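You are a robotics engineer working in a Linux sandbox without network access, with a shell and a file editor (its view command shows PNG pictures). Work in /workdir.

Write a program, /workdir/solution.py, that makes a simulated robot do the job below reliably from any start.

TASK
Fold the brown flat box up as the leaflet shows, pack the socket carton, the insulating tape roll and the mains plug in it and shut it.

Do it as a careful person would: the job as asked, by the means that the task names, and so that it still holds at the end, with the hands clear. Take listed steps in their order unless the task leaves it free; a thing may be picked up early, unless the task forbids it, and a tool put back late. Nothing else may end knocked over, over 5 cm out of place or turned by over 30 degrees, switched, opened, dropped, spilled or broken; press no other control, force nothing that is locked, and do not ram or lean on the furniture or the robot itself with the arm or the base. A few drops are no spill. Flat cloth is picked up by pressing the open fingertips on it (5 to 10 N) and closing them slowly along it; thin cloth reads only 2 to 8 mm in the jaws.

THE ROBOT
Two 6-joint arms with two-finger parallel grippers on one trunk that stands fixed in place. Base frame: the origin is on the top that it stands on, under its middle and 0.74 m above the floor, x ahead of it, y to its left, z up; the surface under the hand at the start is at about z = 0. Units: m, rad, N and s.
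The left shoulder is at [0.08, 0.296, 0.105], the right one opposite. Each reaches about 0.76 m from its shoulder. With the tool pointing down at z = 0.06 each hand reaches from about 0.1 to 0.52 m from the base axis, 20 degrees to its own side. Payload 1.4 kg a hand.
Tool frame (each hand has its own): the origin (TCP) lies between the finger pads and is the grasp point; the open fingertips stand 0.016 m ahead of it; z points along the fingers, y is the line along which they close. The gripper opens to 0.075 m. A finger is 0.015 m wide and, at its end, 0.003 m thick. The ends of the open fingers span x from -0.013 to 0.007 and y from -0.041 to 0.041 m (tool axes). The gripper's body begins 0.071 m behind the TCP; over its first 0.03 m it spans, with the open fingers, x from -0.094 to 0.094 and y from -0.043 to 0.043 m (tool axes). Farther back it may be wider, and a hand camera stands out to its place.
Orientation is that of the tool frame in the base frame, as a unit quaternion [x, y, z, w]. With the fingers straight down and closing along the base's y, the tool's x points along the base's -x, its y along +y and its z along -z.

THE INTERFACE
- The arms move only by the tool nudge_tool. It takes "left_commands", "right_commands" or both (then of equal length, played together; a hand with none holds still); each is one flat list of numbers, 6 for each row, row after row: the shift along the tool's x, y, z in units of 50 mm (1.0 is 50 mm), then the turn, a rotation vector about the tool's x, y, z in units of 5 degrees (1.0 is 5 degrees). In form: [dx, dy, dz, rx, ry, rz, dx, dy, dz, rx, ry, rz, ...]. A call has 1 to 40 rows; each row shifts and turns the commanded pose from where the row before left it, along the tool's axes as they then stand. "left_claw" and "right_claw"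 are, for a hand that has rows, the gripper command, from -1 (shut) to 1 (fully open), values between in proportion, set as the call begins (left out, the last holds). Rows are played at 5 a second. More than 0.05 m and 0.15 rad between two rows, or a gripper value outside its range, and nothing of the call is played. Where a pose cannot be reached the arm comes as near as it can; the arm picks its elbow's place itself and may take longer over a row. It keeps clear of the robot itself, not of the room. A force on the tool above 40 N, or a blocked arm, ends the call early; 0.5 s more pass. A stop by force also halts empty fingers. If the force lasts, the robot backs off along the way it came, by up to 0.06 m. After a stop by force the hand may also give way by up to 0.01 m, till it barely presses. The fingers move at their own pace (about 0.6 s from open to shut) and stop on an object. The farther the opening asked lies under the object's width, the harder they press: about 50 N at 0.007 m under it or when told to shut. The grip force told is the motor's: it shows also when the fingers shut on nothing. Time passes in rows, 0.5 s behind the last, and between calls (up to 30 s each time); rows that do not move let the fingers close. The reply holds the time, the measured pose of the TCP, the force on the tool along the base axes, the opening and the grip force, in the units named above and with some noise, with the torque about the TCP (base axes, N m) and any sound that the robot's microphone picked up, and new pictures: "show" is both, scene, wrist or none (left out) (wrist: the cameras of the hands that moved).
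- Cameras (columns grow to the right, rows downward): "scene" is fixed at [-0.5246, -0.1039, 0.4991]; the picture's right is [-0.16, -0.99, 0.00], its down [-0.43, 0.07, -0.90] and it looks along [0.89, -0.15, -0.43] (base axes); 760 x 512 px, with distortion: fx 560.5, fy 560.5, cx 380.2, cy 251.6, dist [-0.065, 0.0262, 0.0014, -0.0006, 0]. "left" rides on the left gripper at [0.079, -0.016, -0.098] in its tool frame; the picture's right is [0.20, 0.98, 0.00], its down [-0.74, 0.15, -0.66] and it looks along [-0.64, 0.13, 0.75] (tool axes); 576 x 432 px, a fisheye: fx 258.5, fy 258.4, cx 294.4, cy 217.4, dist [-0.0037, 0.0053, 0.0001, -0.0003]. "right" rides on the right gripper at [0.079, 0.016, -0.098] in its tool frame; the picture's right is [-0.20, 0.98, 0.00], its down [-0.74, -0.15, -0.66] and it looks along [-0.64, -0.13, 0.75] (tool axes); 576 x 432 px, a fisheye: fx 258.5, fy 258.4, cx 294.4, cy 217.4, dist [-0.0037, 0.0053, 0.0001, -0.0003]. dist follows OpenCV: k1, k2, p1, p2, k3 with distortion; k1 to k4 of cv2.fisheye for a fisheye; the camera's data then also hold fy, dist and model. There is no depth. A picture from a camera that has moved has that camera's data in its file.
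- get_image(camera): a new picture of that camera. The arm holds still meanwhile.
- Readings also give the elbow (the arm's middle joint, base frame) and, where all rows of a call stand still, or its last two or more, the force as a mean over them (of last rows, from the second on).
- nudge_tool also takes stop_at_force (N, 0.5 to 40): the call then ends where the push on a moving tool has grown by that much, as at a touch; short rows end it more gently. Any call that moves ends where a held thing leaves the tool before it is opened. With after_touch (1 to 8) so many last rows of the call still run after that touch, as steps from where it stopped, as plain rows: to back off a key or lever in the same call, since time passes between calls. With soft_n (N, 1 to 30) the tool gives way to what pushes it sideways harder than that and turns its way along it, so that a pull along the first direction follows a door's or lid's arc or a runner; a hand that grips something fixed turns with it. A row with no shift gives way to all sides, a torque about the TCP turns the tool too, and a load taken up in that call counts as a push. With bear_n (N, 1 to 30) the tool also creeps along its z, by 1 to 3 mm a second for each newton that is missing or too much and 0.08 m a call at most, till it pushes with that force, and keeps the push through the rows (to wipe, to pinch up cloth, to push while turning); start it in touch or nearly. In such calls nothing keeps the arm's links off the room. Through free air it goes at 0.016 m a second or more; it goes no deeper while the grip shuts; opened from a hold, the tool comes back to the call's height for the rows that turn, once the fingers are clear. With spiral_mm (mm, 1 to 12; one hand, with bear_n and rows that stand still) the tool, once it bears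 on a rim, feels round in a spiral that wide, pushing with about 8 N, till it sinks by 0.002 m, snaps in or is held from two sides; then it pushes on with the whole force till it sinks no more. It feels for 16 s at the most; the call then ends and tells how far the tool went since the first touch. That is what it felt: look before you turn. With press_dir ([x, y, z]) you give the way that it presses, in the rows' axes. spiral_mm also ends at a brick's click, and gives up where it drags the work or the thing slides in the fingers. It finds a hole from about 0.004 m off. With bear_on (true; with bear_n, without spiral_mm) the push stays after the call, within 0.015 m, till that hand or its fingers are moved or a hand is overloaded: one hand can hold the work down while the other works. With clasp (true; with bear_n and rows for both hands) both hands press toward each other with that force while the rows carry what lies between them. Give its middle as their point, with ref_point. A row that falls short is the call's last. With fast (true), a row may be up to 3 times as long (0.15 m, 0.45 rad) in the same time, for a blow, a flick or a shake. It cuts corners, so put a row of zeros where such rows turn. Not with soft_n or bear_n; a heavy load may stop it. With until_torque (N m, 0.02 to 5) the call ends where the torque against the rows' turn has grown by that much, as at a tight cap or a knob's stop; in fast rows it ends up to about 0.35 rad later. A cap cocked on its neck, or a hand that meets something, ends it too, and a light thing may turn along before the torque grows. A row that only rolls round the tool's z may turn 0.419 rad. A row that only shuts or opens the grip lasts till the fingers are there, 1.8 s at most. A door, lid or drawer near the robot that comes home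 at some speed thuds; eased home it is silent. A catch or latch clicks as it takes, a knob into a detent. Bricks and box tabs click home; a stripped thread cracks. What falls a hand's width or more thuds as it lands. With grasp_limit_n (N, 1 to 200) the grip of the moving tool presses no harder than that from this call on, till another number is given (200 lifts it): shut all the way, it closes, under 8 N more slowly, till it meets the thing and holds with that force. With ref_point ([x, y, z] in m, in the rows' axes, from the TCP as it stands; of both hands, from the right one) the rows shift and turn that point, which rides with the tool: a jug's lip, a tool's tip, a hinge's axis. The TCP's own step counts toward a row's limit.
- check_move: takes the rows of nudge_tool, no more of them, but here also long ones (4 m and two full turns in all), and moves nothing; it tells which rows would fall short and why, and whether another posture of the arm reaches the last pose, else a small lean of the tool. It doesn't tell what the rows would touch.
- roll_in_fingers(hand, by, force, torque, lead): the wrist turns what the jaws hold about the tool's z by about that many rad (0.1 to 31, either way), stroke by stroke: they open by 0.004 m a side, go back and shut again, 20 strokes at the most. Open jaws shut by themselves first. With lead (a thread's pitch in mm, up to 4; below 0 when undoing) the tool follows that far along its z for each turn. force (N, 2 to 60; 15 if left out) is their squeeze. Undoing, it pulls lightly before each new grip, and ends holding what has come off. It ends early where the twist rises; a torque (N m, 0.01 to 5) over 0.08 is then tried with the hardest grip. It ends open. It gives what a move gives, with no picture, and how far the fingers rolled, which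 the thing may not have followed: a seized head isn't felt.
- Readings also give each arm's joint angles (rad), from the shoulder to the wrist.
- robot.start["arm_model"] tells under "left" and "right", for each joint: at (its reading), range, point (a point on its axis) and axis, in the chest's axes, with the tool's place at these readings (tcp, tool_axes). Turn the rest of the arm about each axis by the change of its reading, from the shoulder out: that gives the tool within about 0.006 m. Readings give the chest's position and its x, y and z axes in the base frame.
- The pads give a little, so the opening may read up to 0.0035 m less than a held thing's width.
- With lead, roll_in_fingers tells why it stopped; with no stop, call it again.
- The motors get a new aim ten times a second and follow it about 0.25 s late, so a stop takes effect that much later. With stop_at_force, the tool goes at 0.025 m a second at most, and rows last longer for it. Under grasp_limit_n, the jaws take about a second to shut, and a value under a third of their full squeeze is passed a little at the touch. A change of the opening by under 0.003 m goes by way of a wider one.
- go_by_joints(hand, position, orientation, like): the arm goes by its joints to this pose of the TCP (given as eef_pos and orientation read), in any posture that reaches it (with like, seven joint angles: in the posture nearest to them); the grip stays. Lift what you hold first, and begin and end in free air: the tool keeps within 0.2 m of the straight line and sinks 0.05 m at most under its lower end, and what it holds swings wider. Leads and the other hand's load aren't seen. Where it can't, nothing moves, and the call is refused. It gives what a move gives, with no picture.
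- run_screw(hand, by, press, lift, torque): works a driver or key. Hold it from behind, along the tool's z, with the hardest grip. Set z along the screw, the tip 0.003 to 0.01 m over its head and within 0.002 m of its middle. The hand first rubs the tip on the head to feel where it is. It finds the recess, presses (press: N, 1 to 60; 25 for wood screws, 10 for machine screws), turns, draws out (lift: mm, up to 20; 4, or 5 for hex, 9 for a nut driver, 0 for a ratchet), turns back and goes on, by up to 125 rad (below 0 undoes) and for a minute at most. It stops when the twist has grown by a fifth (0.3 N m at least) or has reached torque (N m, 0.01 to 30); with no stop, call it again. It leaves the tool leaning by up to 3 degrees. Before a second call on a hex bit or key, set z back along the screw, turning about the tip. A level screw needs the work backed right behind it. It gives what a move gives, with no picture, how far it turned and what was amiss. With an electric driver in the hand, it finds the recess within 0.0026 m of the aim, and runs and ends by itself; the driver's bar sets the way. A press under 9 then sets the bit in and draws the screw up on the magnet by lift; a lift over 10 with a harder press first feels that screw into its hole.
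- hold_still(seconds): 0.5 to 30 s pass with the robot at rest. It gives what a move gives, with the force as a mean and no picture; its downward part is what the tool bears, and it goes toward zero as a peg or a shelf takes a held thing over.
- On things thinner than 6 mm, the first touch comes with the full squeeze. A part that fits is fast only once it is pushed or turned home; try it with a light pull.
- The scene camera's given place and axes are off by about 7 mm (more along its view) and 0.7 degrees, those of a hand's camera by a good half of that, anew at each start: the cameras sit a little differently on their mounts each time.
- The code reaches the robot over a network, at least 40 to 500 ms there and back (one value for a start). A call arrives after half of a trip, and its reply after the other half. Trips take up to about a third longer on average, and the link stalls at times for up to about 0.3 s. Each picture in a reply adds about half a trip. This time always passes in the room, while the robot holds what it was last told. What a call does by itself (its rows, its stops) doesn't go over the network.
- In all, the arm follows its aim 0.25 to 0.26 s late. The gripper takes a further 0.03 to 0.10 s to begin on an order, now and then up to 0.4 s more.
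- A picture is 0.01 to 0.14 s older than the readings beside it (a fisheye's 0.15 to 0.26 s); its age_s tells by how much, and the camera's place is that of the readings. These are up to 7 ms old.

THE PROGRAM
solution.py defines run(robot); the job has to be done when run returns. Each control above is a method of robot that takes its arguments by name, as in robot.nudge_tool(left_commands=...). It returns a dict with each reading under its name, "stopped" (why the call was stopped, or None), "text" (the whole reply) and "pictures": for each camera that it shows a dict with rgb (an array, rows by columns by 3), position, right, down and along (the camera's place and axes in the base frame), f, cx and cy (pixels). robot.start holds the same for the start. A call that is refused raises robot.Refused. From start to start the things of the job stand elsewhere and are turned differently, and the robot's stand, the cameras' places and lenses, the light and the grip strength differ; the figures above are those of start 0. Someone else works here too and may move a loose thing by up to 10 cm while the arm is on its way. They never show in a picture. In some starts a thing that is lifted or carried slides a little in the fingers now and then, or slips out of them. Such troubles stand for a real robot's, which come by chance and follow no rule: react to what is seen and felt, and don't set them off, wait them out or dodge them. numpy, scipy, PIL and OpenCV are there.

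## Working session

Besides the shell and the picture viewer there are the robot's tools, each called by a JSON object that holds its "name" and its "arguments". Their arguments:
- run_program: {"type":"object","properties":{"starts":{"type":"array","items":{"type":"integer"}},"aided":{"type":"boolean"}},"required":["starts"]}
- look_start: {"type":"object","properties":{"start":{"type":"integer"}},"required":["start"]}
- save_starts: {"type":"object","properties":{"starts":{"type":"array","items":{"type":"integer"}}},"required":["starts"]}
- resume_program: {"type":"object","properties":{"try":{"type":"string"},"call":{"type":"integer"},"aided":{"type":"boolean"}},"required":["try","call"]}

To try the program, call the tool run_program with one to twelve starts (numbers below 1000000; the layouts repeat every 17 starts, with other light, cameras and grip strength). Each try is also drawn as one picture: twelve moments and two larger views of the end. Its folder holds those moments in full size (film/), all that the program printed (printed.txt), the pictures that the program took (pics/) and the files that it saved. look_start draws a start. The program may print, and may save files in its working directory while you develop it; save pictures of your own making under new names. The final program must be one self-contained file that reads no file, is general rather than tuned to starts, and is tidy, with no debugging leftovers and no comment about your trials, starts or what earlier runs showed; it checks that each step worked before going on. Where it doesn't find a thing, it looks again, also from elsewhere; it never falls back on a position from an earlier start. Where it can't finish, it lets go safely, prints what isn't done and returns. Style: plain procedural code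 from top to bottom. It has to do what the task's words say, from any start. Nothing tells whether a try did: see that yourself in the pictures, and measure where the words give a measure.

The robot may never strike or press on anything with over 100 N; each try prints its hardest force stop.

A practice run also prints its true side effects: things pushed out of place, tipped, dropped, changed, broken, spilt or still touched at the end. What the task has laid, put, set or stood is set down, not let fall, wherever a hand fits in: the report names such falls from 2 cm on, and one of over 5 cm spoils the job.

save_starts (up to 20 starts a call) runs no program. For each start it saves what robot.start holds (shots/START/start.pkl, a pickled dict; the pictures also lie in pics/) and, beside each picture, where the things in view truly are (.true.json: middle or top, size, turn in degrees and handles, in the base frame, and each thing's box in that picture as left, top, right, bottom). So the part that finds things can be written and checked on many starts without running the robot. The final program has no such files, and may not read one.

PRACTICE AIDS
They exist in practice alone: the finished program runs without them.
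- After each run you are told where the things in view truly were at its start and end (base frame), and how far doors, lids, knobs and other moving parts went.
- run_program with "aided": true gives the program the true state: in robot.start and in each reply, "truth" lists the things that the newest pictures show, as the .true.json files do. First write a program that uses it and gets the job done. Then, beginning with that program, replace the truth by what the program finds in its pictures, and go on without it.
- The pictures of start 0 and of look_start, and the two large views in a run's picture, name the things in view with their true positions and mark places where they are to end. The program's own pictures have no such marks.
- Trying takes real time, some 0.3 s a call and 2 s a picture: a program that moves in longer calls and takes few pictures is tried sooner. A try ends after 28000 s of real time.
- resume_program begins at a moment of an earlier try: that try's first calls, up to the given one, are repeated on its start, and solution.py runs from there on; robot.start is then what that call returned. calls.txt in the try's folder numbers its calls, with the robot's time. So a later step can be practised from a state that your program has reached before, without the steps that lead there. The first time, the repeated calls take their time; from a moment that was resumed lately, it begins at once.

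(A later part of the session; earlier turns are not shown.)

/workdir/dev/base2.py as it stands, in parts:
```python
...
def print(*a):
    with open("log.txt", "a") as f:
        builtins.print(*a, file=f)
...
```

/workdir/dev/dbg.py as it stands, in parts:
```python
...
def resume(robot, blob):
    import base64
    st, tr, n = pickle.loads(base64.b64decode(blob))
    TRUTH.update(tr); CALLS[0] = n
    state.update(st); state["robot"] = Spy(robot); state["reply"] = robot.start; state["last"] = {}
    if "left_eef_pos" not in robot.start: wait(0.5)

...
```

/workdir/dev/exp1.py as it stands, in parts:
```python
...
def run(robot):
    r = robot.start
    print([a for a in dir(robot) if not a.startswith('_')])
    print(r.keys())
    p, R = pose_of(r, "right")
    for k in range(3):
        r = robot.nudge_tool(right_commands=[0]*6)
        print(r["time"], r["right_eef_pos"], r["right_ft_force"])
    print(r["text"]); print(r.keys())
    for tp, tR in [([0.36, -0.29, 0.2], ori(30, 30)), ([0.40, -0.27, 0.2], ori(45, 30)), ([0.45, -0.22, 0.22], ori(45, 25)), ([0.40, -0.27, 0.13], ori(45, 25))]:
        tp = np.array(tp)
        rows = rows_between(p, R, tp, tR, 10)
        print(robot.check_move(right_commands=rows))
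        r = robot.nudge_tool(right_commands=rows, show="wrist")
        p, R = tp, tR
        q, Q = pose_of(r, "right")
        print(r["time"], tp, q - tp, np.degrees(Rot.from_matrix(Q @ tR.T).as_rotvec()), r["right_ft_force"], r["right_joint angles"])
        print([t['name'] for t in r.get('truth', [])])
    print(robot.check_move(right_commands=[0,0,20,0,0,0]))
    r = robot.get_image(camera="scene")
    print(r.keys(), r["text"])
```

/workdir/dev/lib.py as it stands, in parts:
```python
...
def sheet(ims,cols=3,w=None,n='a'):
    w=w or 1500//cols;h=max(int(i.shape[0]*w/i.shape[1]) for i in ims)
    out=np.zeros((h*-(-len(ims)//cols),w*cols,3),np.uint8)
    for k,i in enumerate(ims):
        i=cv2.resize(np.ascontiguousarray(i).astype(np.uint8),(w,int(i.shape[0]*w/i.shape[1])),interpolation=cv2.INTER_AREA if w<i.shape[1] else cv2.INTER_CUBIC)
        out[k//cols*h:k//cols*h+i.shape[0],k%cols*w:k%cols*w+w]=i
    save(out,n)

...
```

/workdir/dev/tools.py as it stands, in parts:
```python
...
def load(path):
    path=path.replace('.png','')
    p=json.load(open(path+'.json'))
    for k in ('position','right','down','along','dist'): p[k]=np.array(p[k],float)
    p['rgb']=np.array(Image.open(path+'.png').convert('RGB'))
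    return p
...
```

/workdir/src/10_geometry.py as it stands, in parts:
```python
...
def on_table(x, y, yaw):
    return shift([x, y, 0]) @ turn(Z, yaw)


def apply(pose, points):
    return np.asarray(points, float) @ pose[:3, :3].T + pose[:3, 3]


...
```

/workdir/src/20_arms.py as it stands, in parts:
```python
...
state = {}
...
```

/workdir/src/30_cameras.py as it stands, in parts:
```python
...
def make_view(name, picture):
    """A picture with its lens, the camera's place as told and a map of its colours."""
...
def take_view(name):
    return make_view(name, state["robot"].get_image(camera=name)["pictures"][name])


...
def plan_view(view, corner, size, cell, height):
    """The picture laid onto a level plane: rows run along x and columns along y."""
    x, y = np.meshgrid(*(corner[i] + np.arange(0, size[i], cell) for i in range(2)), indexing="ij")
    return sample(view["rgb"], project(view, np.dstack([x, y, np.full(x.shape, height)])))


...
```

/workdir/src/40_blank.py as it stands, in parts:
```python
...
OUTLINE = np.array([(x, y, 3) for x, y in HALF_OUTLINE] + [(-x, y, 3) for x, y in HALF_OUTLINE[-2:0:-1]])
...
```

```bash
cd /workdir && cat dev/steps.py
```

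```text
def side(hand, s, lean, hold, pushes):
    holder = OTHER[hand]
    name = END[s] + "side"
    hold_down(holder, [-15 * s, 0, 4], leaning(s * X, 25), Y, 22); ang("hold", holder)
    along = leaning(-s * X, lean)
    def tip(r, lift, a, push=0, up=0, level=False):
        P = panel_poses({name: a})[name]
        return at_box(hand, apply(P, [s * (91.5 + r), 0, lift]), leaning(-s * X, np.interp(a, [60, 140], [lean, 45])), Y, 34, force=(np.eye(3) if level else P[:3, :3]) @ [-s * push, 0, up])
    z = 2.9 * sin(lean)
    for push in pushes:
        travel({hand: [tip(55, 40, 0)]}, {hand: 34})
        move({hand: [tip(55, 6, 0), tip(52, z, 0, 0, -2.5)]}, 40)
        move({hand: [tip(45.5, z, 0, 2, -2), tip(45.5, z, 0, push, -2)]}, 40); ang("push %d" % push, hand)
        move({hand: [tip(45.5, 2, a, push * k, 2, True) for a, k in ((10, 1), (25, 0.9))]}, 60); ang("lift", hand)
        if now(name) > 15: break
    move({hand: [tip(45.5, 2, 45, 6, 0, True), tip(45.5, 2, 60, 3, 0, True)]}, 60); ang("60", hand)
    move({hand: [tip(45.5, 2, 45), tip(58, 2, 30), tip(52, 6, 0)]}, 60); ang("off", hand); snap()
    move({hand: [tip(36, 5, 0), tip(35, -1, 30), tip(35, -1, 60, 0, 3), tip(35, -1, 90, 0, 3), tip(35, -2, 115, 0, 4), tip(35, -2, 142, 0, 7)]}, 60); ang("top", hand)
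    wait(hold)
    move({hand: [tip(35, -2, a) for a in np.linspace(140, 55, 6)]}, 60); ang("rel", hand)
    rise(hand, holder)
    travel({h: [rest_pose(h)] for h in HANDS}); snap(); ang("done")

def ear(hand, s, e, top):
    name = END[s] + ("front ear" if e < 0 else "back ear")
    def tip(lift, a, rise=0, push=0):
        P = panel_poses({name: a, END[s] + "side": 90})[name]
        along = unit([-s * np.interp(a, [20, 90, 150], [0.9, 0.3, 0]), -e * 0.22 * sin(a), -1])
        return at_box(hand, apply(P, [s * 100, e * (58.3 + 42), lift]) + rise * Z, along, s * X, force=P[:3, 2] * push)
    a0 = now(name)
    travel({hand: [tip(-20, a0, 50)]}, {hand: 0})
    move({hand: [tip(-20, a0)] + [tip(-6, a, 0, 2) for a in (25, 50)]}, 70); ang("50", hand)
    move({hand: [tip(-5, a, 0, 3) for a in (75, 100)]}, 70); ang("100", hand)
    move({hand: [tip(-7, a, 0, 3) for a in (120, 145, top)]}, 70); ang("top", hand)
    move({hand: [tip(-8, a) for a in (145, 120, 95, 75)] + [tip(-8, 75, 50)]}); ang("rel", hand)

def slide(hand, s, place):
    grip = lambda z: at_box(hand, [s * 94, 25, z], leaning(-s * X, 3), Y)
    travel({hand: [grip(65)]}, {hand: 40})
    move({hand: [grip(20)]})
    set_jaws(hand, 0); ang("grip", hand)
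    old = np.r_[state["frame"][:2, 3], heading(state["frame"][:3, 0])]
    path = []
    for t in np.linspace(0, 1, 7)[1:]:
        state["frame"] = on_table(*(old + t * (place - old)))
        path.append(grip(21))
    move({hand: path}, 60); ang("slid", hand)
    set_jaws(hand, 40)
    rise(hand)
    travel({h: [rest_pose(h)] for h in HANDS}); snap(); ang("done"); tframe()

def ftip(r, lift, angles, lean, force=(0, 0, 0), push=0, opening=34, finger=-Y):
    P = panel_poses(dict(zip(("front wall", "wall top", "inner wall"), angles)))["inner wall"]
    return at_box("right", apply(P, [0, -113.5 - r, lift]), leaning(Y, lean), -X, opening, finger, force + push * P[:3, 2])

def front():
    hand, holder = "right", "left"
    hold_down(holder, [-12, -82, 4], leaning(-Y, 42), -X, 22); ang("hold", holder)
    tip, O = ftip, (0, 0, 0)
    travel({hand: [tip(52, 40, O, 68)]}, {hand: 34})
    move({hand: [tip(52, 6, O, 68), tip(49, 2.7, O, 68, -2.5 * Z), tip(42.5, 2.7, O, 68, (0, 2, -2)), tip(42.5, 2.7, O, 68, (0, 14, -2))]}, 40); ang("push", hand)
    move({hand: [tip(42.5, 2, (0, 5, 5), 68, (0, 15, 2)), tip(42.5, 2, (0, 16, 12), 70, (0, 15, 2.5)), tip(42.5, 2, (0, 40, 15), 74, (0, 12, 0))]}, 60); ang("lift", hand)
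    move({hand: [tip(42.5, 2, (0, 20, 5), 68), tip(55, 2, (0, 12, 0), 68), tip(52, 5, O, 68)]}, 60); ang("off", hand)
    rise(holder, height=20)
    move({holder: [at_box(holder, [-12, 32, z], leaning(-Y, 42), -X, force=-f * Z) for z, f in ((20, 0), (6, 0), (4, 22))]}); ang("hold", holder)
    mark("front0")
    move({hand: [tip(14, 3, O, 68, 2 * Y)] + [tip(14, -1, (a, 15, 8), 68, push=f) for a, f in ((8, 5), (25, 6))]}, 60); ang("25", hand)
    move({hand: [tip(14, -1, (a, 20, 12), 65, push=f) for a, f in ((45, 4), (68, 4))]}, 60); ang("68", hand)
    move({hand: [tip(14, -3, (a, 15, 8), 65) for a in (45, 20)] + [at_box(hand, [0, -165, 45], leaning(Y, 50), -X, 34, Y)]}, 80); ang("rel", hand)
    mark("front1")

def front2():
    hand, holder, tip = "right", "left", ftip
    move({hand: [at_box(hand, [0, -150, 45], leaning(Y, 32), -X, 48, Y)]}, 70, {hand: 48})
    for a, l, f in (((30, 18, 9), 32, (0, 1, 0)), ((50, 24, 12), 28, (0, 3, 0)), ((66, 34, 20), 24, (0, 3.5, -3)), ((70, 55, 25), 22, (0, 2.5, -6)), ((74, 72, 26), 18, (0, 2, -6)), ((86, 78, 28), 12, (0, 1, -6)), ((90, 88, 40), 8, (0, -2, -6))):
        move({hand: [tip(27, -2, a, l, f, 0, 48, Y)]}, 60); ang(str(a), hand)
    mark("front2")
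    for opening, z, f in ((42, 27, 7), (35, 22, 6), (26, 18, 4), (18, 14, 3), (0, 14, 3), (0, 14, 3)):
        move({hand: [at_box(hand, [0, -63, z], -Z, -X, max(opening, 10), -Y, -f * Z)] * 4}, 40, {hand: opening}); ang("roll", hand)
    snap("left")
    set_jaws(hand, 40); ang("open", hand)
    rise(hand, holder)
    travel({h: [rest_pose(h)] for h in HANDS}); snap(); ang("done"); tframe()

def place_of(frame):
    return np.r_[frame[:2, 3], heading(frame[:3, 0])]

def back():
    hand, holder = "left", "right"
    def grip(z, tilt=0, f=0):
        T = turn(X, tilt, (0, -63, 0))
        return at_box(holder, apply(T, [-20, -58, z]), -T[:3, 2], -X, force=-f * Z)
    travel({holder: [grip(65)]}, {holder: 40})
    move({holder: [grip(14)]}); set_jaws(holder, 0); ang("grip", holder)
    state["frame"] = on_table(278, -110, 0)
    move({holder: [grip(15), grip(14, 8)]}, 60); ang("tilt", holder)
    def tip(r, lift, a, push=0):
        P = panel_poses({"back wall": a})["back wall"]
        return at_box(hand, apply(P, [-10, 61.5 + r, lift]), leaning(-Y, 55), -X, force=push * P[:3, 2])
    travel({hand: [tip(225, 50, 0)]}, {hand: 0})
    move({hand: [tip(220, 5, 0), tip(182, 5, 0)]}); ang("under", hand)
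    move({holder: [grip(14, 0, 8)], hand: [tip(180, 0, 8)]}, 40); ang("down", hand)
    for a in (20, 40, 60, 80, 97):
        move({hand: [tip(178, -2, a, 1)]}); ang(str(a), hand)
    move({hand: [tip(178, -4, a) for a in (80, 60, 35)] + [tip(225, 0, 30)]}); ang("rel", hand)
    move({holder: [grip(14)]}); set_jaws(holder, 40); rise(holder); snap(); ang("done"); tframe()
    mark("back")

def fgrip(z, tilt=0, f=0):
    T = turn(X, tilt, (0, -63, 0))
    return at_box("right", apply(T, [-20, -58, z]), T[:3, :3] @ leaning(X, 30), -X, force=-f * Z)


def shove(place):
    state["frame"] = on_table(*place)
    move({"right": [fgrip(15), fgrip(14, 0, 8)]}, 60); ang("shoved", "right"); tframe()

def lidparts():
    hand, holder = "left", "right"
    travel({holder: [fgrip(65)], hand: [rest_pose(hand)]}, {holder: 40, hand: 36})
    move({holder: [fgrip(14)]}); set_jaws(holder, 0); ang("grip", holder)
    for name, place, point, along, cam, path, holds, out in (
            ("right wing", (320, -70, 28), [113, 183, 1.5], [-sin(25), -cos(25), 0], -X, ((45, 50), (45, 100), (45, 158)), 1, ((38, 110), (35, 85))),
            ("left wing", (325, -85, -5), [-113, 183, 1.5], [sin(25), -cos(25), 0], X, ((45, 50), (45, 100), (45, 158)), 1, ((38, 110), (35, 85))),
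            ("flap", (325, -70, -5), [30, 238, 1.5], [sin(40), -cos(40), 0], -X, ((28, 45), (12, 90), (2, 142)), 1, ((8, 110), (14, 80)))):
        shove(place)
        def tip(bw, a, back=0):
            P = panel_poses({"back wall": bw, name: a})[name]
            return at_box(hand, apply(P, point - back * np.array(along)), P[:3, :3] @ along, P[:3, :3] @ cam)
        b0 = 34
        travel({hand: [shift(40 * Z) @ tip(b0, 0, 60), tip(b0, 0, 50)]}, {hand: 36})
        snap("left")
        move({hand: [tip(b0, 0)]}); set_jaws(hand, 0); ang("pinch", hand, holder)
        move({hand: [tip(*p) for p in path]}, 60); ang("top", hand)
        for _ in range(holds): wait(30)
        ang("held")
        move({hand: [tip(*p) for p in out]}, 60); set_jaws(hand, 24); ang("open", hand)
        move({hand: [tip(*out[-1], 55)]}); ang("rel", hand)
    travel({hand: [at_box(hand, [0, 300, 140], leaning(X - Y, 40), -X)]})
    snap(); ang("done"); tframe()
    mark("parts")




def lidtip(bw, lid, lean, lift=0, r=100, push=0, opening=0, x=25):
    P = panel_poses({"back wall": bw, "lid": lid})["lid"]
    return at_box("left", apply(P, [x, 106.5 + r, lift]), leaning(-Y, lean), -X, opening, -Y, force=push * P[:3, 2])

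def steer(goals, offsets, times, tag, gain=0.8):
    for _ in range(times):
        move({h: [shift(offsets[h]) @ goals[h]] for h in goals}, 50)
        for h in goals:
            offsets[h] = offsets[h] + gain * (goals[h][:3, 3] - true_pose(h)[:3, 3])
        ang(tag + " %.0f %.0f" % tuple(norm(offsets[h]) for h in HANDS), *goals)


def flapflat(top):
    hand = "left"
    def tip(a, lean, lift=-2, push=0, bw=0):
        P = panel_poses({"back wall": bw, "flap": a})["flap"]
        return at_box(hand, apply(P, [0, 220 + 27, lift]), leaning(-Y, lean), -X, force=push * P[:3, 2])
    travel({hand: [shift(40 * Z) @ tip(60, 50, -25, 0, 12), tip(60, 50, -20, 0, 12)]}, {hand: 0})
    for a, lean, push, bw in ((80, 50, 2, 10), (105, 45, 4, 7), (130, 35, 8, 2), (150, 25, 10, 0), (top, 15, 14, 0)):
        move({hand: [tip(a, lean, -2, push, bw)]}, 60); ang(str(a), hand)
    wait(25)
    move({hand: [tip(150, 25), tip(120, 35, -4, 0, 5), tip(90, 45, -12, 0, 10)]}, 60); snap("scene"); ang("rel", hand)
    mark("flapflat")


def shut1():
    hand, holder = "left", "right"
    travel({hand: [lidtip(0, 0, 55, 70, 165)]}, {hand: 0})
    shove((310, -90, 25))
    move({holder: [fgrip(14)]}); set_jaws(holder, 30); rise(holder)
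    hold = lambda z, f=0, g=0: at_box(holder, [-35, -54, z], leaning(Y, 28), Y, force=(0, g, -f))
    travel({holder: [hold(75)], hand: [lidtip(0, 0, 55, 50, 150)]}, {holder: 0}); snap("right")
    move({holder: [hold(52), hold(50, 5), hold(50, 20)]}, 60); ang("hold", holder); snap("right")
    move({hand: [lidtip(0, 0, 55, 8, 140), lidtip(0, 0, 55, 8, 100)]}); ang("under", hand)
    for bw, lid, lean, r, push, g, o in ((30, 0, 55, 98, 1, 1, 0), (60, 3, 55, 85, 1, 3, 0), (70, 3, 55, 75, 1, 3, 75), (88, 10, 55, 62, 4, 6, 75), (90, 25, 52, 60, 5, 5, 75), (90, 40, 50, 60, 5, 3, 75), (90, 56, 47, 59, 5, 1, 75)):
        move({hand: [lidtip(bw, lid, lean, -1, r, push, o)], holder: [hold(50, 20, g)]}, 60, {hand: o}); ang(str((bw, lid)), hand, holder)
    move({holder: [hold(52), shift(state["frame"][:3, :3] @ [0, -60, 10]) @ hold(52)]}, 60); ang("alone", hand)
    travel({holder: [at_box(holder, [-10, -105, 55], leaning(Y, 0), -X)]}); snap(); ang("ready", hand); tframe()
    mark("shut1")

def corner(lid, push=0, block=0):
    lean = np.interp(lid, [50, 56, 68, 90], [53, 47, 36.5, 17])
    return at_box("left", [25, 66, 26], leaning(-Y, lean), -X, 75, Y, push * leaning(-Y, 90 - lid) - block * Y)

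def tuck(lid, flap, lift=-2, push=0, r=25):
    P = panel_poses({"back wall": 89, "lid": lid, "flap": flap})["flap"]
    return at_box("right", apply(P, [15, 220 + r, lift]), leaning(Y, 55) + 0.45 * X, -X, force=push * P[:3, 2])

def shut2():
    hand, holder = "left", "right"
    move({hand: [corner(66, 6)], holder: [tuck(65, 90, -50)]}, 60); ang("66", hand)
    a = now("lid")
    for lid, fl, f in ((a, 72, 0), (a, 88, 3), (a + 1, 104, 6), (72, 106, 6), (78, 104, 6)):
        move({hand: [corner(lid + 66 - a, 6, f * 0.7)], holder: [tuck(lid, fl, -2, f)]}, 40); ang(str((lid, fl)), hand, holder)
    snap(); mark("shut2")
    move({holder: [tuck(77, 100), tuck(77, 90, -40)], hand: [corner(80, 7)]}); ang("off", hand)
    move({hand: [corner(92, 12)]}, 40); ang("down", hand)
    wait(25)
    move({hand: [corner(90), shift(state["frame"][:3, :3] @ [0, 30, 70]) @ corner(90)]}, 40); ang("rel", hand)
    wait(20); snap(); ang("seen")
```

```bash
cd /workdir && cat dev/lib.py dev/clear.py dev/pv.py dev/ed.py dev/t7.py dev/t8.py; for r in 033 037; do echo "=== $r"; d=$(ls -d runs/${r}*|head -1); awk '/^BLOB/{f=1;next} f' $d/solution.py; cat $d/log.txt; done
```

```text
import glob,pickle,sys,json,time,os
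from PIL import Image
for f in sorted(glob.glob('/workdir/src/[1-8]*.py')): exec(compile(open(f).read(),f,'exec'))
np.set_printoptions(precision=2,suppress=True,linewidth=200)
def DEBUG(*a): print(*a)
state.update({"errors":unpack_errors(np.zeros(42)),"command":{h:np.eye(4) for h in HANDS}})
def rundir(run): return glob.glob('/workdir/runs/%s*'%run)[0] if not os.path.isdir('/workdir/runs/%s'%run) else '/workdir/runs/%s'%run
def views_of(run,calls=None):
    run=rundir(run);out=[]
    with open(run+'/views.pkl','rb') as f:
        while True:
            try: out.append(pickle.load(f))
            except EOFError: break
    files=sorted(glob.glob(run+'/pics/*.png'),key=lambda p:int(os.path.basename(p).split('_')[0]))
    for v in out[::-1]:
        v['file']=files.pop() if v['call'] else '%s/pics/000_%s.png'%(run,v['name'])
        assert v['name'] in os.path.basename(v['file'])
    out=[v for v in out if calls is None or v['call'] in calls]
    for v in out:
        v['raw']=np.array(Image.open(v['file']).convert('RGB'))
        v['rgb']=cv2.GaussianBlur(v['raw'].astype(np.float32),(0,0),0.7); v.update(card_maps(v['rgb']))
    return out
def load_state(run,name):
    st,tr,n=pickle.load(open(rundir(run)+'/'+name+'.pkl','rb'));state.update(st);return tr
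def tplace(tr):
    b=tr['brown flat box'];return np.array([1000*b['centre'][0],1000*b['centre'][1],b['yaw']])
def save(im,n='a'): Image.fromarray(np.asarray(im).astype(np.uint8)).save(f'/workdir/v/{n}.png')
def sheet(ims,cols=3,w=None,n='a'):
    w=w or 1500//cols;h=max(int(i.shape[0]*w/i.shape[1]) for i in ims)
    out=np.zeros((h*-(-len(ims)//cols),w*cols,3),np.uint8)
    for k,i in enumerate(ims):
        i=cv2.resize(np.ascontiguousarray(i).astype(np.uint8),(w,int(i.shape[0]*w/i.shape[1])),interpolation=cv2.INTER_AREA if w<i.shape[1] else cv2.INTER_CUBIC)
        out[k//cols*h:k//cols*h+i.shape[0],k%cols*w:k%cols*w+w]=i
    save(out,n)

TN={n:"brown flat box "+{"left wing":"left lid wing","right wing":"right lid wing","flap":"lid flap"}.get(n,n) for n in PANELS if n!="floor"}
AB={"left side": "Ls", "right side": "Rs", "left front ear": "Lf", "right front ear": "Rf", "left back ear": "Lb", "right back ear": "Rb","front wall": "fw", "wall top": "wt", "inner wall": "iw", "back wall": "bw", "lid": "lid", "left wing": "Lw", "right wing": "Rw", "flap": "fl","x":"x","y":"y","yaw":"yaw"}
def tbox(tr):
    return dict(zip(PLACE,tplace(tr)),**{n:tr[t]['now'] if t in tr else 0 for n,t in TN.items()})
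def draw(v,box,col=(255,255,0),im=None):
    im=v['raw'].copy() if im is None else im
    poses=on_table(box['x'],box['y'],box['yaw'])@np.array(list(panel_poses(box).values())[1:])
    for P,r in zip(poses,RINGS): cv2.polylines(im,[np.round(8*project(v,apply(P,r[1]))).astype(np.int32)],True,col,1,cv2.LINE_AA,3)
    return im
exec(open('/workdir/dev/lib.py').read())
s=open('/workdir/dev/dbg.py').read()
exec(s[s.index('from scipy.spatial import ConvexHull'):s.rindex('def CHECK')])
import functools
@functools.lru_cache(None)
def eqs(hand,o): return [ConvexHull(p).equations for p in pieces(hand,o)]
@functools.lru_cache(None)
def cl(hand,o): return cloud(pieces(hand,o))
def dist(hand,pose,o,P):
    Q=apply(inv(pose),P)
    return min((Q@e[:,:3].T+e[:,3]).max(1).min() for e in eqs(hand,o))
PTS={}
for n,(_,_,_,c) in PANELS.items():
    c=np.array(c,np.float32);g=np.mgrid[c[:,0].min():c[:,0].max():6,c[:,1].min():c[:,1].max():6].reshape(2,-1).T
    g=g[[cv2.pointPolygonTest(c,(float(x),float(y)),False)>=0 for x,y in g]]
    g=np.r_[g,edge_points(c,3)[0],c];PTS[n]=np.c_[g,np.full(len(g),1.5)]
def boxpts(frame,angles,skip=()):
    P=panel_poses(angles);return np.concatenate([apply(frame@P[n],PTS[n]) for n in PANELS if n not in skip])
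TRAY={n:90 for n in PANELS if n not in("floor","back wall","lid","flap","left wing","right wing")}
def margin(hand,pose):
    q,m=inverse(hand,pose)
    c=apply(pose,[[0,0,0],[95,0,-120],[-90,0,-80],[-CRANK,0,-HAND_LENGTH]])[:,:2]
    pts=forward(hand,q)[1][:,:2]
    seg=np.concatenate([a+(b-a)*np.linspace(0,1,12)[:,None] for a,b in zip(pts,pts[1:])])
    return m,min(norm(c-SHOULDER[hand][:2],axis=1).min(),norm(c,axis=1).min(),norm(seg,axis=1).min()+15)
def armpts(hand,pose,o=0):
    q=inverse(hand,pose)[0];pts=forward(hand,q)[1]
    seg=np.concatenate([a+(b-a)*np.linspace(0,1,10)[:,None] for a,b in zip(pts[2:4],pts[3:5])])
    return apply(pose,cl(hand,o)[::3]),seg
def armgap(L,R,oL=0,oR=0):
    from scipy.spatial.distance import cdist
    a,sa=armpts("left",L,oL);b,sb=armpts("right",R,oR)
    return min(dist("left",L,oL,b),dist("right",R,oR,a),cdist(a,sb).min()-35,cdist(b,sa).min()-35,cdist(sa,sb).min()-70)
def CHECK(*a): pass
exec(open('/workdir/dev/lib.py').read())
run=rundir(sys.argv[1]); n=int(sys.argv[2]) if len(sys.argv)>2 else 3
fs=sorted(glob.glob(run+'/pics/*.png'),key=lambda p:int(os.path.basename(p).split('_')[0]))
if len(sys.argv)>3: fs=[f for f in fs if any(k in os.path.basename(f) for k in sys.argv[3].split(','))]
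fs=fs[-n:]; print([os.path.basename(f) for f in fs])
sheet([np.array(Image.open(f).convert('RGB')) for f in fs],min(n,3 if n<10 else 4),w=500 if n<10 else 400)
def rep(f,a,b,n=1):
    f='/workdir/'+f;s=open(f).read()
    assert s.count(a)>=1,('missing',a[:60])
    assert n==0 or s.count(a)==n,('count',s.count(a),a[:60])
    open(f,'w').write(s.replace(a,b))
def fn(f,name,new):
    import re
    f='/workdir/'+f;s=open(f).read()
    a=s.index('def '+name+'(');m=re.search(r'\n\n+(?=\S|\Z)',s[a:])
    b=a+m.end() if m else len(s)
    open(f,'w').write(s[:a]+(new.strip('\n')+'\n\n\n' if new.strip() else '')+s[b:])

exec(open('/workdir/dev/lib.py').read())
cv2.setNumThreads(1)
rng=np.random.default_rng(0)
for run in sys.argv[1:]:
    try: V=views_of(run)
    except Exception as e: print(run,'skip',repr(e)[:40]); continue
    for i in range(len(V)-2):
        g=V[i:i+3]
        if [v['name'] for v in g]!=['scene','left','right'] or g[2]['call']!=g[0]['call']+2: continue
        T=tbox(g[2]['truth'])
        b={k:x+rng.uniform(-1,1)*({'x':8,'y':8,'yaw':3}.get(k,15 if abs(x)>3 else 0)) for k,x in T.items()}
        spans={'x':16,'y':16,'yaw':6,**{k:25 for k in TN if abs(T[k])>3}}
        t=time.time();f=fit_box(g,b,spans)
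        print(run,g[2]['call'],'%.1fs'%(time.time()-t),'d%.0f'%(box_score(g,f)-box_score(g,T)),' '.join('%.1f'%(f[k]-T[k]) for k in PLACE),' '.join('%s%.0f%+.0f'%(AB[k],T[k],f[k]-T[k]) for k in TN if abs(f[k]-T[k])>3))
exec(open('/workdir/dev/lib.py').read())
ims=[]
for a in sys.argv[1:]:
    run,c=a.split(':');c=int(c)
    g=views_of(run,range(c-2,c+1));T=tbox(g[2]['truth'])
    for v in g[1:]:
        b=fit_box([v],T,{'x':5,'y':5,'yaw':2});print([round(b[k]-T[k],1) for k in PLACE])
        p=project(v,apply(on_table(T['x'],T['y'],T['yaw']),[0,20,0])).astype(int)
        x,y=np.clip(p[0]-175,0,576-350),np.clip(p[1]-125,0,432-250)
        big=dict(v,raw=cv2.resize(v['raw'][y:y+250,x:x+350],None,fx=2,fy=2,interpolation=cv2.INTER_CUBIC),focal=v['focal']*2,centre=(v['centre']-[x,y])*2+0.5)
        ims.append(cv2.addWeighted(draw(big,b),0.4,big['raw'],0.9,0))
sheet(ims,2,700)
=== 033
def run(robot):
    resume(robot, BLOB)
    hand, holder, tip = "right", "left", ftip
    hold_down(holder, [-12, 32, 4], leaning(-Y, 42), -X, 22); ang("hold", holder)
    travel({hand: [at_box(hand, [0, -115, 80], leaning(Y, 25), -X, 48, Y)]}, {hand: 48})
    for a, l, f in (((52, 42, 20), 25, (0, 0, 0)), ((62, 60, 26), 22, (0, 0, -3)), ((66, 78, 32), 18, (0, 0, -4)), ((80, 82, 34), 12, (0, 0, -4)), ((88, 88, 42), 8, (0, -2, -5))):
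        move({hand: [tip(29, -2, a, l, f, 0, 48, Y)]}, 60); ang(str(a), hand)
    mark("front2")
    for opening, z, f in ((42, 25, 5), (35, 21, 4), (26, 17, 3), (18, 14, 2), (0, 14, 2), (0, 14, 2)):
        move({hand: [at_box(hand, [0, -63, z], -Z, -X, max(opening, 10), -Y, -f * Z)] * 4}, 40, {hand: opening}); ang("roll", hand)
    snap("left")
    set_jaws(hand, 40); ang("open", hand)
    rise(hand, holder)
    travel({h: [rest_pose(h)] for h in HANDS}); snap(); ang("done"); tframe()
    mark("front")
171 hold l[-15 37 -1.7] F[-1 5 24] o0.0 | Ls=82 Rs=82 Lf=82 Rf=81 Lb=88 Rb=88 fw=52 wt=42 iw=20 ([0.278, -0.037, 0.001], 0.0, 0)
173 (52, 42, 20) r[-1 -101 64.1] F[-1 -2 -0] o47.9 |  
174 (62, 60, 26) r[-3 -83 54.9] F[1 -2 2] o47.9 | fw=59 wt=59 iw=26 
175 (66, 78, 32) r[-2 -69 46.2] F[0 -1 4] o47.9 | Lf=91 Rf=92 fw=69 wt=68 iw=30 
176 (80, 82, 34) r[-2 -54 41.0] F[-4 -3 3] o47.9 | Ls=86 Rs=86 Lf=111 Rf=111 fw=87 
177 (88, 88, 42) r[-2 -51 37.8] F[3 0 12] o48.0 | Ls=89 Rs=89 Lf=116 Rf=116 fw=92 
MARK front2 177 t 316.0
178 roll r[-2 -44 34.4] F[-0 -3 8] o42.0 | Ls=92 Rs=88 Lf=106 Rf=92 fw=90 wt=73 iw=38 
179 roll r[-2 -47 23.3] F[1 -0 5] o35.5 | Ls=89 Rs=89 Lf=93 wt=89 iw=42 
180 roll r[-2 -52 20.6] F[2 1 6] o25.4 | Lf=91 Rf=90 wt=98 iw=48 ([0.278, -0.038, 0.001], 0.0, 0)
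181 roll r[-2 -55 20.8] F[-1 -1 5] o19.3 | Lf=90 iw=61 
182 roll r[-2 -56 20.9] F[-1 -1 7] o16.3 | wt=82 iw=81 
183 roll r[-2 -56 20.9] F[1 -1 7] o15.8 |  
185 open r[-3 -56 22.6] F[1 0 0] o39.7 | fw=87 wt=75 iw=68 
190 done | Ls=82? Rs=82 Lf=82 Rf=81 fw=52 wt=52 iw=45 ([0.275, -0.036, 0.002], 0.0, 0)
MARK front 190 t 332.2
=== 037
def run(robot):
    resume(robot, BLOB)
    CALLS[0] = 192
    hand, holder, tip = "right", "left", ftip
    state["command"][holder] = read_pose(holder); state["adrift"] = set(HANDS); tframe()
    rise(hand, holder)
    travel({holder: [at_box(holder, [-10, 40, 70], leaning(-Y, 50), -X)], hand: [at_box(hand, [0, -55, 70], -Z, -X)]}, {hand: 0}); ang("free")
    snap("left")
    for f in (0, 10, 20, 30):
        move({hand: [at_box(hand, [0, -55.5, 50], -Z, -X, force=-f * Z)]}, 50); ang("press", hand)
    snap("left")
    rise(hand); wait(3); ang("after")
    travel({h: [rest_pose(h)] for h in HANDS}); snap(); ang("done"); tframe()
    mark("front")
196 free | Ls=88 Rs=88 Lf=90 Rf=90 Lb=87 Rb=88 fw=90 wt=72 iw=106 
198 press r[-0 -56 52.2] F[-6 -4 -1] o0.2 |  
199 press r[-1 -58 47.5] F[4 4 7] o0.2 | wt=78 iw=101 
   ! 200 [('heard', 'click, click')]
200 press r[-1 -58 46.2] F[0 2 16] o0.2 | wt=81 iw=98 
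201 press r[-3 -59 43.8] F[1 2 24] o0.2 | wt=84 iw=95 
204 after |  
208 done |  
MARK front 208 t 356.2
```

View /workdir/start0/pics/000_scene.png

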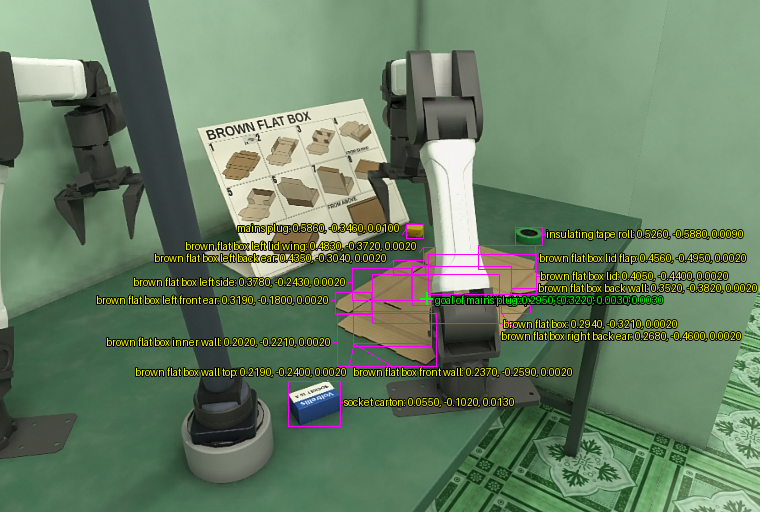

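```bash
cd /workdir && ls shots/1 shots/1/pics && python3 - <<'E'
exec(open('/workdir/dev/lib.py').read())
sheet([np.array(Image.open(glob.glob(f'shots/{i}/pics/*scene.png')[0]).convert('RGB')) for i in range(1,17)],4,w=480)
E
cat shots/1/pics/*scene*.true.json | head -c 2500
```

```text
shots/1:
pics
start.pkl

shots/1/pics:
000_left.json
000_left.png
000_left.true.json
000_right.json
000_right.png
000_right.true.json
000_scene.json
000_scene.png
000_scene.true.json
{"time_s": 0.0, "things": [{"name": "brown flat box", "centre": [0.314, -0.151, 0.002], "size": [0.183, 0.123, 0.003], "yaw": 103.0, "tilt": 0, "foot_top_z": [0.0, 0.003], "box": [323, 240, 421, 336]}, {"name": "socket carton", "centre": [0.248, -0.394, 0.013], "size": [0.056, 0.034, 0.026], "yaw": 76.0, "tilt": 0, "foot_top_z": [0.0, 0.026], "box": [333, 170, 354, 197]}, {"name": "brown flat box inside", "top": [0.313, -0.151, 0.003], "size": [0.156, 0.086], "yaw": 103.0}, {"name": "insulating tape roll", "centre": [0.269, 0.059, 0.009], "size": [0.057, 0.057, 0.017], "yaw": -28.0, "tilt": 0, "foot_top_z": [0.0, 0.017], "box": [428, 343, 455, 371]}, {"name": "mains plug", "centre": [0.172, 0.09, 0.01], "size": [0.051, 0.036, 0.02], "yaw": -50.0, "tilt": 0, "foot_top_z": [0.0, 0.02], "box": [474, 337, 499, 356]}, {"name": "brown flat box left front ear", "centre": [0.425, -0.242, 0.002], "handles": [[0.444, -0.228, 0.002]], "moves": "turns", "axis": [0.23, -0.97, 0.0], "pivot": [0.397, -0.249, 0.002], "now": -0.0, "shut_open": [90.0, 0.0], "box": [295, 263, 323, 292]}, {"name": "brown flat box left side", "centre": [0.341, -0.262, 0.002], "moves": "turns", "axis": [-0.97, -0.23, 0.0], "pivot": [0.335, -0.24, 0.002], "now": 0.0, "shut_open": [90.0, 0.0], "box": [312, 228, 362, 275]}, {"name": "brown flat box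 left back ear", "centre": [0.259, -0.281, 0.002], "handles": [[0.238, -0.277, 0.002]], "moves": "turns", "axis": [-0.23, 0.97, 0.0], "pivot": [0.284, -0.276, 0.002], "now": 0.0, "shut_open": [90.0, 0.0], "box": [350, 216, 378, 240]}, {"name": "brown flat box front wall", "centre": [0.396, -0.131, 0.002], "moves": "turns", "axis": [0.23, -0.97, 0.0], "pivot": [0.374, -0.137, 0.002], "now": -0.0, "shut_open": [90.0, 0.0], "box": [308, 276, 381, 351]}, {"name": "brown flat box wall top", "centre": [0.421, -0.125, 0.002], "moves": "turns", "axis": [0.23, -0.97, 0.0], "pivot": [0.418, -0.126, 0.002], "now": -0.0, "shut_open": [90.0, 0.0], "box": [307, 291, 365, 351]}, {"name": "brown flat box inner wall", "centre": [0.446, -0.12, 0.002], "handles": [[0.46, -0.116, 0.002]], "moves": "turns", "axis": [0.23, -0.97, 0.0], "pivot": [0.425, -0.125, 0.002], "now": -0.0, "shut_open": [90.0, 0.0], "box": [294, 293, 362, 364]}, {"name": "brown flat box back wall", "centre": [0.232, -0.17, 0.002], "moves": "turns", "axis": [-0.23, 0.97, 0.0], "pivot": [0.254, -0.165, 0.002], "now": -0.0, "shut_open": [90.0, 0.0], "box": [364, 227, 435, 296]}, {"name": "brown flat box l
```

View /workdir/v/a.png

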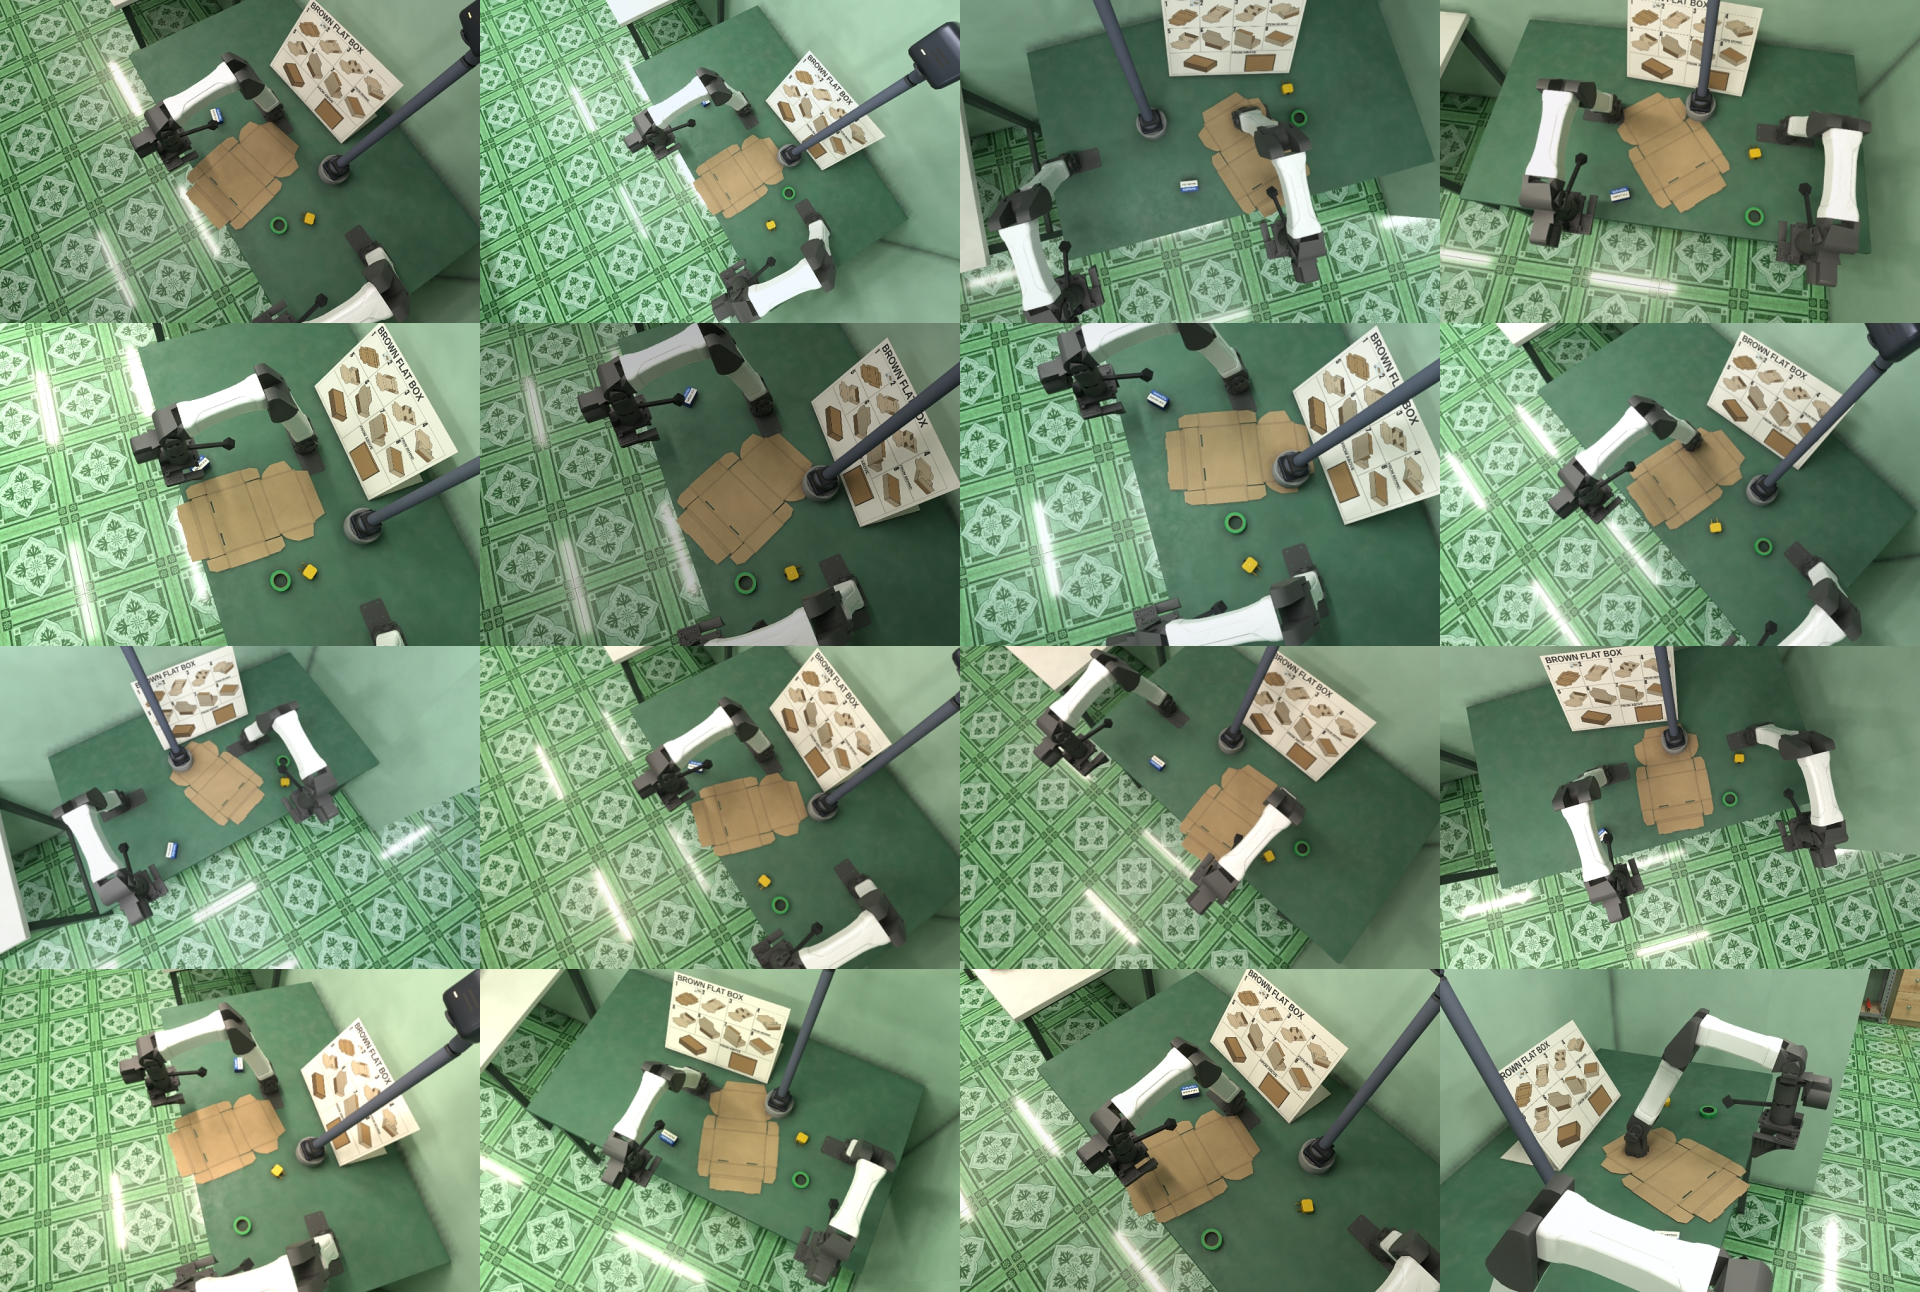

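```bash
cd /workdir && cat > dev/plans.py <<'E'
exec(open('/workdir/dev/lib.py').read())
ims=[]
for i in range(17):
    st=pickle.load(open(f'shots/{i}/start.pkl','rb'));state['reply']=st
    v=make_view('scene',st['pictures']['scene'])
    c=np.array([-150,-650]);cell=3
    p=plan_view(v,c,(800,1300),cell,0).astype(np.uint8).copy()
    for x in range(0,700,100): cv2.line(p,(0,int((x-c[0])/cell)),(12,int((x-c[0])/cell)),(255,255,255))
    P=lambda q:np.round((np.array(q)[...,1::-1]-c[::-1])/cell).astype(np.int32)
    cv2.polylines(p,[P(apply(on_table(262,0,90),OUTLINE))],True,(255,255,0))
    cv2.polylines(p,[P(apply(on_table(310,-90,25),[[-92,-62,0],[92,-62,0],[92,62,0],[-92,62,0]]))],True,(255,0,255))
    for x,y in ((335,300),(260,300),(335,-300),(260,-300)): cv2.circle(p,tuple(P([x,y]).tolist()),10,(255,0,0))
    p=p[::-1,::-1].copy();cv2.putText(p,str(i),(5,20),0,0.7,(255,255,255),2)
    T={t['name']:t for n in('scene','left','right') for t in json.load(open(f'shots/{i}/pics/000_{n}.true.json'))['things']}
    print(i,[ (k[:6],[round(1000*x) for x in t['centre'][:2]],t.get('yaw')) for k,t in T.items() if not k.startswith('brown flat box ') and 'centre' in t], np.round(st['left_eef_pos'],2),np.round(st['right_eef_pos'],2))
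    ims.append(p)
sheet(ims,4,w=434)
E
python3 dev/plans.py
```

```text
0 [('brown ', [294, -321], -137.0), ('socket', [55, -102], 111.0), ('insula', [526, -588], 90.0), ('mains ', [586, -346], 153.0)] [0.39 0.22 0.13] [ 0.4  -0.3   0.12]
1 [('brown ', [314, -151], 103.0), ('socket', [248, -394], 76.0), ('insula', [269, 59], -28.0), ('mains ', [172, 90], -50.0)] [0.4  0.3  0.11] [ 0.4  -0.3   0.12]
2 [('brown ', [275, -38], 93.0), ('socket', [197, -431], -90.0), ('insula', [90, 140], -172.0), ('mains ', [232, 222], 81.0)] [0.4  0.3  0.11] [ 0.4  -0.3   0.12]
3 [('brown ', [225, 318], 107.0), ('socket', [234, 68], -99.0), ('insula', [105, 489], 98.0), ('mains ', [-12, 482], 174.0)] [0.4  0.3  0.11] [ 0.4  -0.3   0.12]
4 [('brown ', [195, -51], 129.0), ('socket', [341, -213], 111.0), ('insula', [355, 204], 146.0), ('mains ', [140, 195], -164.0)] [0.4  0.3  0.11] [ 0.4  -0.3   0.12]
5 [('brown ', [339, -148], 90.0), ('socket', [392, -334], -153.0), ('insula', [279, 65], 115.0), ('mains ', [196, 65], -56.0)] [0.4  0.3  0.11] [ 0.4  -0.3   0.12]
6 [('brown ', [250, -32], 114.0), ('socket', [262, -412], -134.0), ('insula', [304, 182], -113.0), ('mains ', [171, 202], 178.0)] [0.4  0.3  0.11] [ 0.4  -0.3   0.12]
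7 [('brown ', [168, -98], 78.0), ('socket', [299, -312], 133.0), ('insula', [193, 96], -62.0), ('mains ', [187, 220], 124.0)] [0.39 0.3  0.11] [ 0.4  -0.3   0.12]
8 [('brown ', [198, -221], 85.0), ('insula', [130, 139], 46.0), ('mains ', [203, -16], -123.0)] [0.4  0.3  0.11] [ 0.4  -0.3   0.12]
9 [('brown ', [188, 106], 110.0), ('socket', [336, -192], -35.0), ('insula', [214, 384], -9.0), ('mains ', [295, 343], 151.0)] [0.4  0.3  0.11] [ 0.4  -0.3   0.12]
10 [('brown ', [280, -146], 73.0), ('socket', [315, -390], 136.0), ('insula', [329, 203], -172.0), ('mains ', [335, 109], 15.0)] [0.39 0.3  0.11] [ 0.4  -0.3   0.12]
11 [('brown ', [273, 204], 95.0), ('socket', [267, -154], -86.0), ('insula', [148, 473], -174.0), ('mains ', [256, 397], -21.0)] [0.4  0.3  0.11] [ 0.4  -0.3   0.12]
12 [('brown ', [181, -52], 85.0), ('socket', [279, -362], 116.0), ('insula', [275, 140], -44.0), ('mains ', [126, 223], 163.0)] [0.4  0.3  0.11] [ 0.4  -0.3   0.13]
13 [('brown ', [319, -140], 98.0), ('socket', [152, -427], -103.0), ('insula', [301, 176], 9.0), ('mains ', [132, 37], 124.0)] [0.4  0.3  0.12] [ 0.4  -0.3   0.12]
14 [('brown ', [207, -60], 110.0), ('socket', [289, -295], -96.0), ('insula', [224, 177], -60.0), ('mains ', [88, 125], -6.0)] [0.4  0.3  0.11] [ 0.4  -0.3   0.12]
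15 [('brown ', [337, -258], 77.0), ('socket', [132, -431], 152.0), ('insula', [397, -28], 105.0), ('mains ', [136, 79], -38.0)] [0.39 0.3  0.11] [ 0.4  -0.3   0.12]
16 [('brown ', [221, 243], 66.0), ('socket', [254, 11], -166.0), ('insula', [204, 557], 116.0), ('mains ', [46, 576], 100.0)] [0.4  0.3  0.11] [ 0.4  -0.3   0.12]
```

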